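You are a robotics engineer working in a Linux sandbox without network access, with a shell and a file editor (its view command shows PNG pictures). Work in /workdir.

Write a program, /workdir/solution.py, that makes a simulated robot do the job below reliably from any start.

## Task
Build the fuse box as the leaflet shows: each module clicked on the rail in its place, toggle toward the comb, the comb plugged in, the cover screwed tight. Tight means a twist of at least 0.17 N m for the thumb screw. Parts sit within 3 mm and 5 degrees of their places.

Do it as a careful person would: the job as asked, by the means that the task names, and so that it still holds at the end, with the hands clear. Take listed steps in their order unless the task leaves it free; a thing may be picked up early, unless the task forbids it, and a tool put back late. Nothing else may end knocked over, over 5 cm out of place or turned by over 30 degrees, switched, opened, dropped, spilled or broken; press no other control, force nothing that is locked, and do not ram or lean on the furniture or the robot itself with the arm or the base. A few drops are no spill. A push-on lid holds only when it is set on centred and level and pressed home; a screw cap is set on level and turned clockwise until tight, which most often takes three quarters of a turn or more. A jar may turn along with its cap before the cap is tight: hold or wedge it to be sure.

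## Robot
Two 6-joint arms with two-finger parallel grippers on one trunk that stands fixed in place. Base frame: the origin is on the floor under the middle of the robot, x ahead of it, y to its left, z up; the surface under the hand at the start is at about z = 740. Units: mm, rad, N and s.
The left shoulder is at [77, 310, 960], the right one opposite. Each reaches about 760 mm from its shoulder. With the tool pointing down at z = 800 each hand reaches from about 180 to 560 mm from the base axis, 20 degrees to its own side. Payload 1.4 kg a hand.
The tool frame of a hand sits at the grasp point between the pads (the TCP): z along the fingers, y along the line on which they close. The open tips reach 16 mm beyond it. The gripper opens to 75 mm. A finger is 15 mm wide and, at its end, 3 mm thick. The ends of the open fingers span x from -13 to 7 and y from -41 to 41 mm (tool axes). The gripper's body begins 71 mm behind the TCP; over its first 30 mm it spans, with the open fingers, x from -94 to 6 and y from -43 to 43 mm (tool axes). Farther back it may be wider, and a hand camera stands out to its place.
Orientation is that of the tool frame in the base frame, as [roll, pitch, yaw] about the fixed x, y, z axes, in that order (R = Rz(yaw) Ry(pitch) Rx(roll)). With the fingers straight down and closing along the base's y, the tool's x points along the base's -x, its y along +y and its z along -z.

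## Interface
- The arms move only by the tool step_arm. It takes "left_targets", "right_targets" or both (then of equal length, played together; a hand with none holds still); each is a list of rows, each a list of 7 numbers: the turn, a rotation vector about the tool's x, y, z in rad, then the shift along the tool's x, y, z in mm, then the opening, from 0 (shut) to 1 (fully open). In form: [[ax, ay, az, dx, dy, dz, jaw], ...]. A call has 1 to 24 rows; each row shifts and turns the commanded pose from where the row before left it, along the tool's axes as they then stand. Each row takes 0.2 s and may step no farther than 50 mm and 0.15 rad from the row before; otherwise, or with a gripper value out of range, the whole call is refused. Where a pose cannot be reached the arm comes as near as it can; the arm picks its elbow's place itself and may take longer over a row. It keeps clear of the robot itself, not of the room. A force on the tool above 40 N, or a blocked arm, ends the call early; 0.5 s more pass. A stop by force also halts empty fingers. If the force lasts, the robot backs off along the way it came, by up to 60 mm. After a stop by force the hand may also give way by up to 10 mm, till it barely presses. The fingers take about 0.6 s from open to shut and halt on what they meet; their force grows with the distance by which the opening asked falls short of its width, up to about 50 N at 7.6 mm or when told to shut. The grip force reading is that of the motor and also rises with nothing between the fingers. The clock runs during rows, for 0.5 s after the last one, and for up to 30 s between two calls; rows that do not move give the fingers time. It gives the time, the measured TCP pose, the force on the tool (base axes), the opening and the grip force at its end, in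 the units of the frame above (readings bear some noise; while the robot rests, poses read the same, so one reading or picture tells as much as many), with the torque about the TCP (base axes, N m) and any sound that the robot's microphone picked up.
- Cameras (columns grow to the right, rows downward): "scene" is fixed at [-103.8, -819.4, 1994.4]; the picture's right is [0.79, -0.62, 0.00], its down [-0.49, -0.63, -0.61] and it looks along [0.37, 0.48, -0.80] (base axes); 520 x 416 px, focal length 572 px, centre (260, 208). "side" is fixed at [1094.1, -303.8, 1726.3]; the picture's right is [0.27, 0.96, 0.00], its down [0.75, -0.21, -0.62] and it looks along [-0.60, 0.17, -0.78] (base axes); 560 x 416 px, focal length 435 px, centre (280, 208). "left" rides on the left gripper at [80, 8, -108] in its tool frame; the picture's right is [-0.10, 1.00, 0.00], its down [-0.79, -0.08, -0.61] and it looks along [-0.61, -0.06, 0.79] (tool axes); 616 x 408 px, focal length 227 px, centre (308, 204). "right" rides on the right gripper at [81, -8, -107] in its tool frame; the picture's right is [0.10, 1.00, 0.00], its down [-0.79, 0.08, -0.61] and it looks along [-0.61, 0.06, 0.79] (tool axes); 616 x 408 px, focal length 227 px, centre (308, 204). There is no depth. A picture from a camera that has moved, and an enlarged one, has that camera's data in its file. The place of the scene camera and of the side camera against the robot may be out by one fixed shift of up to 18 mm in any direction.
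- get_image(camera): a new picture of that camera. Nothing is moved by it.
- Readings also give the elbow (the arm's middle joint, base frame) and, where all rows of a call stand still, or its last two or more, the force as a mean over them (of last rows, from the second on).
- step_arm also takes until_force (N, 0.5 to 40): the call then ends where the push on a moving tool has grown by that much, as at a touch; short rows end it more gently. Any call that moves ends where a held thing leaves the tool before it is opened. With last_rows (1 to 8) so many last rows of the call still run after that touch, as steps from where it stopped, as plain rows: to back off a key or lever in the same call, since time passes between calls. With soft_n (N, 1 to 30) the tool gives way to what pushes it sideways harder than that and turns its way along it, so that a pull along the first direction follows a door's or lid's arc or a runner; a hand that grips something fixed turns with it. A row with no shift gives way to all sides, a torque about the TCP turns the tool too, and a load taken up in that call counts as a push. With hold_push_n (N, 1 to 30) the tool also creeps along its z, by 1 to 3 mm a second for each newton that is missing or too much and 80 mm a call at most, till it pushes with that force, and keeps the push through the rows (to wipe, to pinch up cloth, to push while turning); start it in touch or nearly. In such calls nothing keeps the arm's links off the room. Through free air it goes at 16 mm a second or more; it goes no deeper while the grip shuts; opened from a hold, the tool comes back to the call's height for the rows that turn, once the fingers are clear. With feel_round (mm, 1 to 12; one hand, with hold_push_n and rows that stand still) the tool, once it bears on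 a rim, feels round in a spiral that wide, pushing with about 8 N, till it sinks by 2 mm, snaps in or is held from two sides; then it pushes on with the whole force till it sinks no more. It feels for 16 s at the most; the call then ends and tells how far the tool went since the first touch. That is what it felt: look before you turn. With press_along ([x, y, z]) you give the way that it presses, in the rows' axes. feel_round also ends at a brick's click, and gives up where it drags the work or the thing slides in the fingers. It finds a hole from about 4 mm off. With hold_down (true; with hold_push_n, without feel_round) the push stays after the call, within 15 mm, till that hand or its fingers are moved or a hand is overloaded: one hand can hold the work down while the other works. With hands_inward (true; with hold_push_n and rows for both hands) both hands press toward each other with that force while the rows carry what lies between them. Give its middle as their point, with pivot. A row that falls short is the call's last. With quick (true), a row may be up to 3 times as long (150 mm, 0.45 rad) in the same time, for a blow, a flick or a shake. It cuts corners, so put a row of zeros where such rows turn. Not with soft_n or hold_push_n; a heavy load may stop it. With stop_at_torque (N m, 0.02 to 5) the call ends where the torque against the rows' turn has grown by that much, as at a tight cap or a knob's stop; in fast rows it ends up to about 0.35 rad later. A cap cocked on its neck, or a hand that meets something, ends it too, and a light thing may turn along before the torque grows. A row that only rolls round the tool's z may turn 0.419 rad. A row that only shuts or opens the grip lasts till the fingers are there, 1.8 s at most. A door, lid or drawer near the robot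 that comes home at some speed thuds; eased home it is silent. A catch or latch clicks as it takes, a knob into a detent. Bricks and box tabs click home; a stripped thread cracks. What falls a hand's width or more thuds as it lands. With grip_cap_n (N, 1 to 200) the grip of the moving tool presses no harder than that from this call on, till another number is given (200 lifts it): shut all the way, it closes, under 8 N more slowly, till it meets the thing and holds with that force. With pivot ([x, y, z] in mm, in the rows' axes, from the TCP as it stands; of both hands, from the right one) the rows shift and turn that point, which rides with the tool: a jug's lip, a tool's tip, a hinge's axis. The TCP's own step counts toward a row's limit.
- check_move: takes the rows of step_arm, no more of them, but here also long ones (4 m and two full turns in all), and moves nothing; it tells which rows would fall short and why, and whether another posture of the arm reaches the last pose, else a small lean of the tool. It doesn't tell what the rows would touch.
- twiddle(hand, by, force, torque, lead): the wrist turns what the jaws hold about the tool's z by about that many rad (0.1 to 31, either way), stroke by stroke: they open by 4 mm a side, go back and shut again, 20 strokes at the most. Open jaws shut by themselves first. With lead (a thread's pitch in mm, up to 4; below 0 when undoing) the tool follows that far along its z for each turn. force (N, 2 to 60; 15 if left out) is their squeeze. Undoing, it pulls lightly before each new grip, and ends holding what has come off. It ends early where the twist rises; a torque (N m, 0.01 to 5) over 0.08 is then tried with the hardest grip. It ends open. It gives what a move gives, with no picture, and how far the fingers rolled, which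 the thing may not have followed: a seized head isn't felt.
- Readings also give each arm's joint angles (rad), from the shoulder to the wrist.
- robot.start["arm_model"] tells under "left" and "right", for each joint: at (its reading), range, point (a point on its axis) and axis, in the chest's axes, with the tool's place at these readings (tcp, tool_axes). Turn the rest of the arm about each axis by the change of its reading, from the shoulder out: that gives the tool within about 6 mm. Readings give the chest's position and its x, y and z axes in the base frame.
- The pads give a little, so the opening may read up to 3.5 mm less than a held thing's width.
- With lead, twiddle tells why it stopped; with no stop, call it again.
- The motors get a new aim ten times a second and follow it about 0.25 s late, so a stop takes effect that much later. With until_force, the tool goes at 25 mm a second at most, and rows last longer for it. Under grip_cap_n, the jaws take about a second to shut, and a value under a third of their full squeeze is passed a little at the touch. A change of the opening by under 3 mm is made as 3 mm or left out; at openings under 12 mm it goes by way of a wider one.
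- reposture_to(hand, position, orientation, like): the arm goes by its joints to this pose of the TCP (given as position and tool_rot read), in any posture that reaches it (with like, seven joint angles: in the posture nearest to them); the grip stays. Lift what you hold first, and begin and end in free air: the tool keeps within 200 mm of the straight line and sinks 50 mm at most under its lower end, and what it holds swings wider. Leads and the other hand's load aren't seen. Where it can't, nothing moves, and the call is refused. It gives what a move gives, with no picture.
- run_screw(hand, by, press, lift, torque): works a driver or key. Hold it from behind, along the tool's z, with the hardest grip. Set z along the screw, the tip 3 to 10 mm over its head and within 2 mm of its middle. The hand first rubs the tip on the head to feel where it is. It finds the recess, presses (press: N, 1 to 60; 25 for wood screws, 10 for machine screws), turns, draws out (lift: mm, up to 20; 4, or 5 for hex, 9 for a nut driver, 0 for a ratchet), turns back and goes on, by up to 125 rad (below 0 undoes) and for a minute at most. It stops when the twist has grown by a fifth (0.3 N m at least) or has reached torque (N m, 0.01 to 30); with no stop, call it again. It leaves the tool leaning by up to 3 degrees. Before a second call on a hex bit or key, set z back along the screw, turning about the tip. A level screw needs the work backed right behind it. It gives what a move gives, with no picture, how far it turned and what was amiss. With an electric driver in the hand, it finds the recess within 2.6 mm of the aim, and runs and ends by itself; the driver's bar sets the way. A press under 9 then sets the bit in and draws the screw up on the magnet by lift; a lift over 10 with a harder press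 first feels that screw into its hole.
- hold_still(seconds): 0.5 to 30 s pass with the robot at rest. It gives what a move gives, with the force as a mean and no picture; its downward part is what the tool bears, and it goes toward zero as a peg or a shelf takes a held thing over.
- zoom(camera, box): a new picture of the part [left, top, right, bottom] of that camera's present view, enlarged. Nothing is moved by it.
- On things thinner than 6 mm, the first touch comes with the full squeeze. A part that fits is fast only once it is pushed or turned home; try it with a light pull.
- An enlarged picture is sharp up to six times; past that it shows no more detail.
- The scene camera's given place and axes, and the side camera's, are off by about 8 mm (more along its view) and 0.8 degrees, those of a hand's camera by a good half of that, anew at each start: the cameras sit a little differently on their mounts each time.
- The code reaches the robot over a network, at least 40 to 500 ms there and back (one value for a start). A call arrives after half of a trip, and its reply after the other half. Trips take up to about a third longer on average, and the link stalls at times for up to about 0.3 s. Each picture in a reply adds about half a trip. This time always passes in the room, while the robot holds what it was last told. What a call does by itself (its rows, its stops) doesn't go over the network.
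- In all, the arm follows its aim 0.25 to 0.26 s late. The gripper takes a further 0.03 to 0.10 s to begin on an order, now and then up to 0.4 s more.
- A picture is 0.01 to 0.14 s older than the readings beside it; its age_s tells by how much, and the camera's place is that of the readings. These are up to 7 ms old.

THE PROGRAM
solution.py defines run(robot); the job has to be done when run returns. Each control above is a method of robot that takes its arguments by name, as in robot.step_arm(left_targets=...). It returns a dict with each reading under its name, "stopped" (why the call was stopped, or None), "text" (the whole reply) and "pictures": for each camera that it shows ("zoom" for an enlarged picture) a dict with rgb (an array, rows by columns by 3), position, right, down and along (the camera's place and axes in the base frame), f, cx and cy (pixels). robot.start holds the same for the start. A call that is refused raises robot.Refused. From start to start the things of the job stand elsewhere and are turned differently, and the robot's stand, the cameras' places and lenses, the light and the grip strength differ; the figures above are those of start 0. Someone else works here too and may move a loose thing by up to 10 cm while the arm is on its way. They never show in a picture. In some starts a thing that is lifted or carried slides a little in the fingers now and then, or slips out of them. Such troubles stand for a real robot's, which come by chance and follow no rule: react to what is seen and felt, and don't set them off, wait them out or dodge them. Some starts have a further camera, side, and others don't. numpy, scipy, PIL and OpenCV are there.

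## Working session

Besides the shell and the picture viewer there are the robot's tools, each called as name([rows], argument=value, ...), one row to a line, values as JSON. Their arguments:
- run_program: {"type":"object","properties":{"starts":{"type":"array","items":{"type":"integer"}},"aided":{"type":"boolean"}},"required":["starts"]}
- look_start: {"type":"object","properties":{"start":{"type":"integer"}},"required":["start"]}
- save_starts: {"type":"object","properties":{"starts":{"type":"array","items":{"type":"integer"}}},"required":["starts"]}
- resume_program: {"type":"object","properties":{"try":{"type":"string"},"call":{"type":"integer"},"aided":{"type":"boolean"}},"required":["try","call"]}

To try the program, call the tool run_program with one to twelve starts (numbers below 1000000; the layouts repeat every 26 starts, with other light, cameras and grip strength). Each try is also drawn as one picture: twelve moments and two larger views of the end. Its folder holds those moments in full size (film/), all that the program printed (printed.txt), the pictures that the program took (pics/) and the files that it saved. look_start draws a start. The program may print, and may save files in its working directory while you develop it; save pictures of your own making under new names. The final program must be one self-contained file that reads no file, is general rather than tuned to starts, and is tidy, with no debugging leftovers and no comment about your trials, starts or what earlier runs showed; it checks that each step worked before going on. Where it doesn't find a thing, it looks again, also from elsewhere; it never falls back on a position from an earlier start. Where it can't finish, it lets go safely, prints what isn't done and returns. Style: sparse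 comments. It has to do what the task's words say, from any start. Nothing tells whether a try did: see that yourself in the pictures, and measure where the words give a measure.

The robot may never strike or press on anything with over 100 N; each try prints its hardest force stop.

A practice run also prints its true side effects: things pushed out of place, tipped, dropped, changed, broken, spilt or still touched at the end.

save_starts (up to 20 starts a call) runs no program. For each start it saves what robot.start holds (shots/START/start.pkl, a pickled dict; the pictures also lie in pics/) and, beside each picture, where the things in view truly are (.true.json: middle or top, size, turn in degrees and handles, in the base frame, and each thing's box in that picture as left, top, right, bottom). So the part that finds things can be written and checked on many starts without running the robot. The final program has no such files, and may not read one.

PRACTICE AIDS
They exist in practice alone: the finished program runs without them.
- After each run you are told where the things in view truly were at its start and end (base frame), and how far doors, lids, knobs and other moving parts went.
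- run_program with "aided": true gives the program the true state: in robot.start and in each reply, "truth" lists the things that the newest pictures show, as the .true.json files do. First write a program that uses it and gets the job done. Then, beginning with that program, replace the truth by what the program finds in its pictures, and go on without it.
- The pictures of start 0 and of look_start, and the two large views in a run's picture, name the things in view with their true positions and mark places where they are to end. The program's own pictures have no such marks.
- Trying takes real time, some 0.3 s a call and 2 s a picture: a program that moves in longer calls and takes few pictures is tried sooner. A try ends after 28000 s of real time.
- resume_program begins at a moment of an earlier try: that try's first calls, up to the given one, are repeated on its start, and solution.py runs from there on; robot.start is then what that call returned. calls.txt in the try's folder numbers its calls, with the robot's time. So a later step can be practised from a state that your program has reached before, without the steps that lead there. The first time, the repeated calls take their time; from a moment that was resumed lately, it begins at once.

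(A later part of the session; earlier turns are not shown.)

View /workdir/w/o.png

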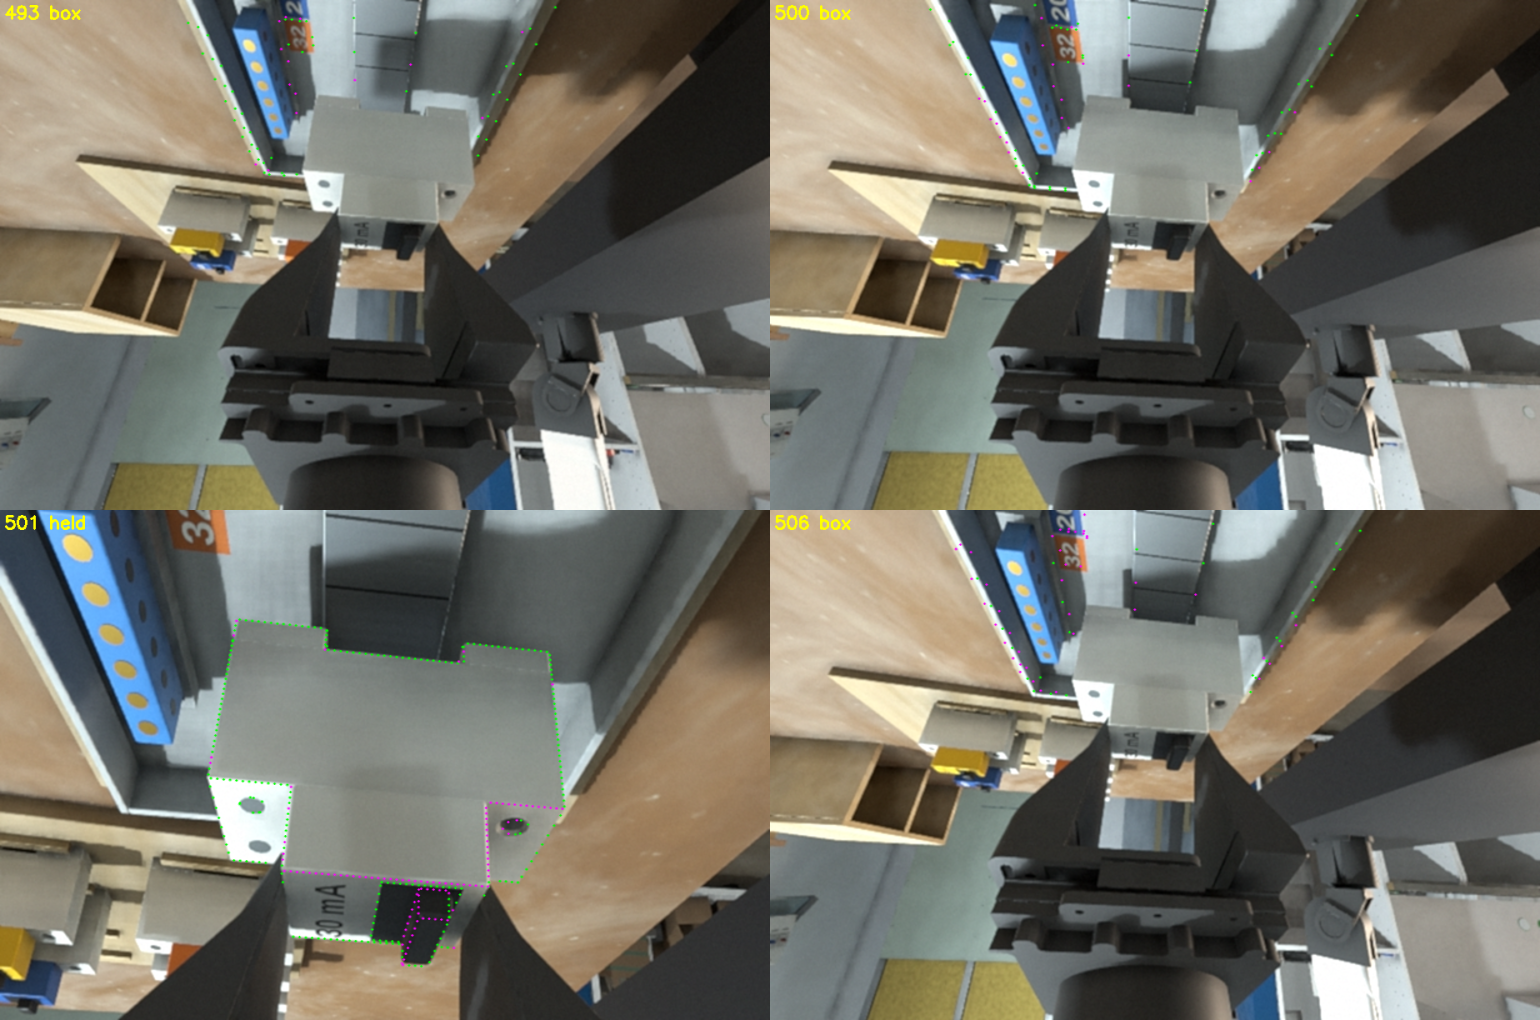

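```bash
cd /workdir/w/src; wc -l *.py; cat a_geom.py b_shape.py c_models.py
```

```text
   185 a_geom.py
   153 b_shape.py
    92 c_models.py
   335 d_fit.py
   230 e_arm.py
   440 f_scene.py
   342 g_plan.py
   330 h_job.py
   114 i_build.py
  2221 total
import collections
import copy
import itertools
import math

import cv2
import numpy as np
from scipy.spatial import ConvexHull
from scipy.spatial.transform import Rotation

TABLE = 740.0
X, Y, Z = np.eye(3)
DEG = math.pi / 180


# ---------------------------------------------------------------- rigid poses

def unit(v):
    v = np.asarray(v, float)
    return v / max(np.linalg.norm(v), 1e-12)


def rot(vector):
    return cv2.Rodrigues(np.asarray(vector, float))[0]


def rotvec(R):
    return Rotation.from_matrix(R[:3, :3]).as_rotvec()


def pose(p=(0, 0, 0), R=None):
    T = np.eye(4)
    T[:3, 3] = p
    if R is not None:
        T[:3, :3] = R
    return T


def inv(T):
    return pose(-T[:3, :3].T @ T[:3, 3], T[:3, :3].T)


def apply(T, points):
    return np.asarray(points, float) @ T[:3, :3].T + T[:3, 3]


def shift(x=0.0, y=0.0, z=0.0):
    return pose((x, y, z))


def turn(vector, about=(0, 0, 0)):
    R = rot(vector)
    about = np.asarray(about, float)
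    return pose(about - R @ about, R)


def gap(A, B):
    """Distance and angle between two poses."""
    cos = (np.sum(A[:3, :3] * B[:3, :3]) - 1) / 2
    return float(np.linalg.norm(A[:3, 3] - B[:3, 3])), math.acos(min(1.0, max(-1.0, cos)))


def blend(A, B, t):
    R = rot(t * rotvec(B[:3, :3] @ A[:3, :3].T)) @ A[:3, :3]
    return pose((1 - t) * A[:3, 3] + t * B[:3, 3], R)


def angle_between(a, b):
    return math.acos(min(1.0, max(-1.0, float(unit(a) @ unit(b)))))


def swing(a, b):
    """The smallest rotation that takes direction a to direction b."""
    axis = np.cross(a, b)
    if np.linalg.norm(axis) < 1e-9:
        axis = np.cross(a, X if abs(a[0]) < 0.9 else Y)
    return rot(unit(axis) * angle_between(a, b))


def wrap(a):
    return (a + math.pi) % (2 * math.pi) - math.pi


def heading(v):
    return math.atan2(v[1], v[0])


def tool_pose(p, along, closing):
    z = unit(along)
    y = unit(closing - z * (z @ closing))
    return pose(p, np.column_stack([np.cross(y, z), y, z]))


def pointing(p, facing, tilt, roll):
    """The tool pointing down, rolled, and then tilted toward a heading (degrees)."""
    R = rot(Z * facing * DEG) @ rot(-Y * tilt * DEG) @ rot(Z * roll * DEG)
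    return pose(p, R @ Kinematics.DOWN)


# ---------------------------------------------------------------- kinematics

class Kinematics:
    """Closed-form model of one arm. Angles are counted from the posture with
    the upper arm upright, the forearm ahead and the tool pointing down."""

    REST = np.array([0, 0, 1, 1, 1, 0]) * math.pi / 2
    AXES = np.array([Z, Y, Y, Y, X, Z])
    DOWN = np.diag([-1.0, 1.0, -1.0])
    REAL = [0, 1, 3, 4, 5, 6]

    def __init__(self, model, chest):
        T = np.eye(4)
        points, axes = [], []
        for k, j in enumerate(self.REAL):
            axis, point = unit(model["axis"][j]), np.array(model["point"][j])
            points.append(apply(T, point) + chest)
            axes.append(T[:3, :3] @ axis)
            T = T @ turn(axis * (self.REST[k] - model["at"][j]), point)
        self.points = np.array(points)
        self.sign = np.sign(np.sum(np.array(axes) * self.AXES, axis=1))
        self.tcp = apply(T, model["tcp"]) + chest
        ends = (np.array(model["range"])[self.REAL] - self.REST[:, None]) * self.sign[:, None]
        self.low, self.high = ends.min(axis=1), ends.max(axis=1)
        p = self.points
        self.wrist = np.array([p[5, 0], p[5, 1], p[4, 2]])
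        self.upper = p[2, 2] - p[1, 2]
        self.fore = math.hypot(p[3, 0] - p[2, 0], p[3, 2] - p[2, 2])
        self.bend = math.atan2(p[3, 0] - p[2, 0], p[3, 2] - p[2, 2])
        self.low[2] = max(self.low[2], 0.14 - self.bend)

    def angles(self, readings):
        return (np.array(readings)[self.REAL] - self.REST) * self.sign

    def readings(self, q):
        return np.insert(q * self.sign + self.REST, 2, 0.0).tolist()

    def chain(self, q):
        """Joint places, joint axes and the tool pose."""
        R, p = np.eye(3), np.zeros(3)
        points, axes = np.empty((6, 3)), np.empty((6, 3))
        for k in range(6):
            points[k], axes[k] = R @ self.points[k] + p, R @ self.AXES[k]
            R = R @ rot(self.AXES[k] * q[k])
            p = points[k] - R @ self.points[k]
        return points, axes, pose(R @ self.tcp + p, R @ self.DOWN)

    def forward(self, q):
        return self.chain(q)[2]

    def jacobian(self, q):
        points, axes, T = self.chain(q)
        return np.vstack([np.cross(axes, T[:3, 3] - points).T, axes.T])

    def clamp(self, q):
        return np.clip(q, self.low + 0.004, self.high - 0.004)

    def inverse(self, T, offset=0.0):
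        """Joint angles for tool poses (one or many), and how far they are inside the arm's limits."""
        R = T[..., :3, :3] * self.DOWN.diagonal()
        base = self.points[0]
        x, y, z = np.moveaxis(T[..., :3, 3] + R @ (self.wrist - self.tcp) - base * [1, 1, 0], -1, 0)
        yaw = np.arctan2(y, x)
        c, s = np.cos(yaw), np.sin(yaw)
        across = c[..., None] * R[..., 1, :] - s[..., None] * R[..., 0, :]
        lean = np.arcsin(np.clip(-across[..., 2], -1, 1))
        pitch = np.arctan2(c * R[..., 0, 2] + s * R[..., 1, 2], R[..., 2, 2])
        roll = np.arctan2(across[..., 0], across[..., 1])
        drop = self.points[3, 2] - self.wrist[2]
        r = np.hypot(x, y) + drop * np.sin(pitch) - (self.points[1, 0] - base[0])
        h = z + drop * np.cos(pitch) - self.points[1, 2]
        d = np.hypot(r, h)
        elbow = np.arccos(np.clip((d * d - self.upper ** 2 - self.fore ** 2) / (2 * self.upper * self.fore), -1, 1))
        shoulder = np.arctan2(r, h) - np.arctan2(self.fore * np.sin(elbow), self.upper + self.fore * np.cos(elbow))
        hand = wrap(pitch - shoulder - elbow + self.bend + 1.5) - 1.5
        q = np.stack([yaw, shoulder, elbow - self.bend, hand, lean, roll], axis=-1)
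        inside = np.minimum(q - offset - self.low, self.high - q + offset).min(axis=-1)
        return q, np.minimum(inside, (self.upper + self.fore - d) / 120)

    def reach(self, T, offset=0.0):
        """Joint angles for a tool pose; just out of reach, the tool leans until the arm gets there."""
        out = unit((T[:3, 3] - self.points[0]) * [1, 1, 0])
        tries = np.array([T] + [turn(np.cross(out, Z) * deg * DEG, T[:3, 3]) @ T for deg in np.arange(0.5, 30, 0.5)])
        q, inside = self.inverse(tries, offset)
        k = np.argmax(np.minimum(inside, 0.012))
        return np.clip(q[k] - offset, self.low, self.high) + offset
from a_geom import *

# ---------------------------------------------------------------- solid models

# Paint: chroma (red-green, yellow-blue), the share of it left in glare, and the range of brightness.
PAINTS = {
    "white": (-0.08, -0.09, -0.2, 45, 999),
    "black": (-0.07, -0.12, -0.2, 0, 160),
    "steel": (0.0, 0.0, 0.0, 0, 999),
    "wood": (0.10, 0.27, 0.5, 25, 999),
    "blue": (-0.23, -0.52, 0.3, 30, 999),
    "green": (-0.56, 0.27, 0.3, 30, 999),
    "red": (0.72, 0.36, 0.5, 40, 999),
    "orange": (0.40, 0.53, 0.65, 40, 999),
    "yellow": (0.13, 0.68, 0.5, 40, 999),
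    "copper": (0.46, 0.46, 0.6, 25, 999),
    "any": (0.0, 0.0, 0.0, 0, 999),
}
PAINT = {name: k for k, name in enumerate(PAINTS)}
PAINT_TABLE = np.array(list(PAINTS.values()), np.float32)
ANY = PAINT["any"]


def chroma(rgb):
    r, g, b = rgb[..., 0], rgb[..., 1], rgb[..., 2]
    top = np.maximum(np.maximum(r, g), b)
    return (r - g) / (top + 20), ((r + g) / 2 - b) / (top + 20), top


def likeness(rgb, paint):
    """How well colours agree with paints, from 0 to 1."""
    u, v, top = chroma(rgb)
    pu, pv, least, low, high = np.moveaxis(PAINT_TABLE[paint], -1, 0)
    share = np.clip((u * pu + v * pv) / (pu * pu + pv * pv + 1e-6), least, 1.25)
    off = ((u - share * pu) ** 2 + (v - share * pv) ** 2) / 0.11 ** 2
    off = off + (np.maximum(np.maximum(low - top, top - high), 0) / 30) ** 2
    glare = np.where((top > 245) & (high > 245), 0.5, 0.0)
    return np.where(paint == ANY, 1.0, np.maximum(1 / (1 + off * off), glare))


class Solid:
    """A convex piece. Flat marks are seen but not bumped into; plain pieces show no edges."""

    def __init__(self, corners, paint, flat=False, plain=False):
        self.corners = np.array(corners, float)
        self.paint, self.flat, self.plain = PAINT[paint], flat, plain
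        hull = ConvexHull(self.corners)
        faces = hull.equations
        self.planes = faces[np.sort(np.unique(np.round(faces, 4) + 0.0, axis=0, return_index=True)[1])]
        self.edges = []
        for i, others in enumerate(hull.neighbors):
            for k, j in enumerate(others):
                if i < j and faces[i, :3] @ faces[j, :3] < 0.99999 and not plain:
                    a, b = self.corners[np.delete(hull.simplices[i], k)]
                    self.edges.append((a, b, faces[i, :3], faces[j, :3]))


def block(x, y, z, paint, **kind):
    x, y, z = (np.array([-v, v]) if np.isscalar(v) else v for v in (x, y, z))
    return Solid(list(itertools.product(x, y, z)), paint, **kind)


def ring(radius):
    sides = 12 if radius < 5 else 20
    t = np.arange(sides) * 2 * math.pi / sides
    return np.column_stack([np.cos(t), np.sin(t), 0 * t]) * radius * 3 / (2 + math.cos(math.pi / sides))


def drum(a, b, radius, paint, **kind):
    rim = ring(radius) @ swing(Z, unit(np.subtract(b, a))).T
    return Solid(np.vstack([rim + a, rim + b]), paint, **kind)


def spot(p, normal, radius, paint):
    return drum(np.array(p) - 0.6 * normal, np.array(p) + 0.04 * normal, radius, paint, flat=True)


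def label(x, y, z, paint):
    return block(x, y, (z - 0.6, z + 0.04), paint, flat=True)


def frame(x, y, inner_x, inner_y, z, paint):
    return [block(x, (y[0], inner_y[0]), z, paint), block(x, (inner_y[1], y[1]), z, paint),
            block((x[0], inner_x[0]), inner_y, z, paint), block((inner_x[1], x[1]), inner_y, z, paint)]


def span(middle, width):
    return middle - width / 2, middle + width / 2


class Shape:
    """A union of convex solids."""

    def __init__(self, solids):
        self.solids = solids
        self.planes = np.vstack([s.planes for s in solids])
        counts = [len(s.planes) for s in solids]
        self.first = np.cumsum([0] + counts[:-1])
        self.owner = np.repeat(np.arange(len(solids)), counts)
        self.paints = np.array([s.paint for s in solids])
        self.edges = np.array([e for s in solids for e in s.edges]).reshape(-1, 4, 3)
        self.corners = np.vstack([s.corners for s in solids if not s.flat])
        self.low, self.high = self.corners.min(axis=0), self.corners.max(axis=0)
        self.middle = (self.low + self.high) / 2
        self.radius = float(np.linalg.norm(self.corners - self.middle, axis=1).max())
        self.bulk = Shape([s for s in solids if not s.flat]) if any(s.flat for s in solids) else self
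        self._skin = None

    def cast(self, eye, rays, swell=0.0, faces=False):
        """Inverse depth of the first hit of each ray (0 for none), with its paint and normal if asked."""
        away = swell - self.planes[:, 3] - self.planes[:, :3] @ eye
        away[np.abs(away) < 1e-3] = 1e-3
        w = (self.planes[:, :3] / away[:, None]).astype(np.float32) @ rays.T.astype(np.float32)
        back = (away > 0)[:, None]
        entries = np.where(back, np.float32(1e6), w)
        near = np.minimum.reduceat(entries, self.first, axis=0)
        far = np.maximum.reduceat(np.where(back, w, np.float32(0)), self.first, axis=0)
        near = np.where(near > np.maximum(far, 0), near, 0)
        solid = near.argmax(axis=0)
        depth = near[solid, np.arange(len(rays))]
        if not faces:
            return depth
        plane = ((entries == depth) & (self.owner[:, None] == solid)).argmax(axis=0)
        return depth, np.where(depth > 0, self.paints[solid], -1), self.planes[plane, :3]

    def distance(self, points, enough):
        """A lower bound of the signed distance of points from the shape, up to what is enough."""
        out, bulk = np.full(len(points), float(enough)), self.bulk
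        near = np.all((points > self.low - enough) & (points < self.high + enough), axis=1)
        if near.any():
            d = bulk.planes[:, :3].astype(np.float32) @ points[near].T.astype(np.float32) + bulk.planes[:, 3:].astype(np.float32)
            out[near] = np.minimum(np.maximum.reduceat(d, bulk.first, axis=0).min(axis=0), enough)
        return out

    @property
    def skin(self):
        """Points along all edges."""
        if self._skin is None:
            step = max(5.0, self.radius / 14)
            points = np.vstack([np.linspace(a, b, int(np.linalg.norm(b - a) / step) + 2) for a, b, _, _ in self.bulk.edges])
            self._skin = points[np.unique(np.round(points / 2.5), axis=0, return_index=True)[1]]
        return self._skin


def clearance(bodies, others, enough=25.0):
    """The least distance between two sets of placed shapes."""
    least = enough
    for (shape, T, *_), (other, U, *_) in itertools.product(bodies, others):
        M = inv(U) @ T
        middle = apply(M, shape.middle)
        if np.linalg.norm(middle - np.clip(middle, other.low, other.high)) < shape.radius + least:
            least = min(other.distance(apply(M, shape.skin), least).min(), shape.distance(apply(inv(M), other.skin), least).min())
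    return least
from b_shape import *

# ---------------------------------------------------------------- the things of the job
# Each is modelled as it sits in the finished box: x along the rail, y toward the bars, z up.

FLOOR, SEAT, RAIL_Y, RAIL_TOP, PITCH = 22.0, 23.0, -12.0, 29.5, 18.0
WALL_TOP, POST_X, POST_TOP = 43.7, 110.0, 89.5
SOCKET_X, SOCKET_Y, SOCKET_TOP = 46.0, 58.0, 30.2
SHOULDER, NOSE, PIN_Y, PIN = 50.0, 72.0, -32.0, 9.6
COVER_TOP, RIB_TOP, RIBS_Y = 54.5, 71.5, (-51.2, 27.2)
BOARD, SHAFT = 12.0, 14.0
RATINGS = ("orange", "blue", "blue", "yellow", "yellow", "red")


def box_shape():
    s = [block(149.8, 105, (0, 17.4), "wood"), block(126.8, 81.8, (17.4, FLOOR), "white", plain=True),
         block(84.7, span(RAIL_Y, 34.6), (FLOOR, RAIL_TOP), "steel")]
    s += frame((-130, 130), (-85, 85), (-126.8, 126.8), (-81.8, 81.8), (17.4, WALL_TOP), "white")
    for e, colour in ((-1, "blue"), (1, "green")):
        inner = span(e * SOCKET_X, 70.6), span(SOCKET_Y, 12.4)
        s += [drum((e * POST_X, 0, FLOOR), (e * POST_X, 0, POST_TOP), 8.2, "white"), spot((e * POST_X, 0, POST_TOP), Z, 2.9, "any"),
              block(span(e * 76.3, 7.6), span(RAIL_Y, 30), (RAIL_TOP, 43.6), "black"),
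              block(*inner, (FLOOR - 0.5, FLOOR + 0.1), colour, flat=True, plain=True)]
        s += frame(span(e * SOCKET_X, 77), span(SOCKET_Y, 18.7), *inner, (FLOOR, SOCKET_TOP), "white")
    s += [label(span((k - 1.5) * PITCH, 16.8), span(38.5, 15), FLOOR + 0.4, c) for k, c in enumerate(RATINGS)]
    return Shape(s)


def module_shape(width, colour):
    w, hole = width / 2, (width - 17.5) / 2
    return Shape([block(w, 41, (7.4, SHOULDER), "white"), block(w, (-41, -17.9), (0, 7.4), "white"),
                  block(w, (17.9, 41), (0, 7.4), "white"), block(w - 0.2, 22.4, (SHOULDER, NOSE), colour),
                  block(w - 3.4, (-14.2, -7.5), (NOSE, 79.2), "black"), label(w - 1.8, (-17, 1), NOSE, "black"),
                  spot((hole, PIN_Y, SHOULDER), Z, 3.1, "black"), spot((hole, -PIN_Y, SHOULDER), Z, 3.0, "steel")])


def bar_shape(colour):
    s = [block(35, 5.95, (0, 28), colour)]
    for x in (np.arange(6) - 2.5) * 11.1:
        s += [spot((x, 0, 28), Z, 3.0, "any")] + [spot((x, e * 5.95, 18.6), e * Y, 2.5, "black") for e in (-1, 1)]
    return Shape(s)


def comb_shape():
    pins = [drum((k * PITCH, 0, 0.2), (k * PITCH, 0, PIN), 1.7, "copper") for k in range(-3, 4)]
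    return Shape([block(60.8, (-14.2, 3.8), (PIN, 12), "copper"), block(60.8, (-14.2, -7.6), (12, 24), "black")] + pins)


def cover_shape():
    s = frame((-134, 134), (-89, 89), (-131, 131), (-86, 86), (0, COVER_TOP), "white")
    s += frame((-131, 131), (-86, 86), (-72.9, 72.9), span(RAIL_Y, 46.6), (COVER_TOP - 3, COVER_TOP), "white")
    s += [block(72.5, span(y, 6.2), (COVER_TOP, RIB_TOP - 0.5), "white") for y in RIBS_Y]
    s += [spot((e * POST_X, 0, COVER_TOP), Z, 3.2, "black") for e in (-1, 1)]
    sign = [(-100, 47.5), (-70, 47.5), (-85, 73.3)]
    s.append(Solid([(x, y, COVER_TOP + z) for x, y in sign for z in (-0.6, 0.04)], "yellow", flat=True))
    return Shape(s)


BOX, COMB, COVER = box_shape(), comb_shape(), cover_shape()
MODULE = module_shape(35.4, "white")
BREAKERS = {colour: module_shape(17.5, colour) for colour in RATINGS}
BARS = {colour: bar_shape(colour) for colour in ("blue", "green")}
SCREW = Shape([Solid(np.vstack([ring(r) + z * Z for z, r in ((18, 11.4), (19.1, 12.3), (28.9, 12.3), (30, 11.4))]), "black"),
               drum((0, 0, SHAFT), (0, 0, 18), 5.8, "black"), drum((0, 0, 0), (0, 0, SHAFT), 2.0, "steel")])

BREAKER_BOARD = Shape([block(105, 145, (0, BOARD), "wood")] + [block(span(x, 4), span(22, 70), (12, 18), "wood") for x in (-76.5, -34)])
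COVER_BOARD = Shape([block(140, 145, (0, BOARD), "wood"), block((-97, -85), (3, 133), (12, 28), "wood")]
                    + [drum((-100, y, 12), (-100, y, 28), 8, "wood") for y in (-60, -120)]
                    + [block((-107, -103), span(y, 12), (12, 24), "wood") for y in (37, 91)])

FINGER_LEVELS = ((16, 4.5, -3, 0.4, 2.6), (14, 6.5, -5.2, 0, 2.9), (-13.3, 6.9, -30.3, 0.7, 7.5),
                 (-45, 6.6, -60, 2.9, 21), (-63, 7, -93, 3, 23))
FINGERS = {}


def fingers(width, wider=None):
    """Both fingers at an opening, or all the room that they take between two openings, in the tool frame."""
    key = shut, wide = round(width * 2) / 4, round(min(75, width if wider is None else wider) * 2) / 4
    if key not in FINGERS:
        rings = [[(x, y, z) for x in (front, back) for y in (inner + shut, outer + max(shut, wide))]
                 for z, front, back, inner, outer in FINGER_LEVELS]
        FINGERS[key] = Shape([Solid(np.array(a + b) * [1, e, 1], "black") for a, b in zip(rings, rings[1:]) for e in (-1, 1)])
    return FINGERS[key]


PALM = Shape([block((-94, 9), 52, (-84, -58), "black"), drum((-44, 0, -84), (-44, 0, -200), 34, "black")])
HAND = Shape(PALM.solids + [block((0, 104), 30, (-140, -100), "black")])
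FOREARM = Shape([drum((0, 0, -20), (0, 0, 275), 48, "white")])
WRIST = Shape([drum((0, 0, -20), (0, 0, 90), 46, "black")])
BACKDROP = Shape([block((785, 900), 1200, (TABLE, 1300), "any")])
TRUNK = Shape([block((-100, 182), 432, (780, 880), "black"), block((-100, 60), 70, (880, 1600), "black")]
              + [block((0, 135), span(y, 130), (880, 1030), "black") for y in (-300, 300)])
```

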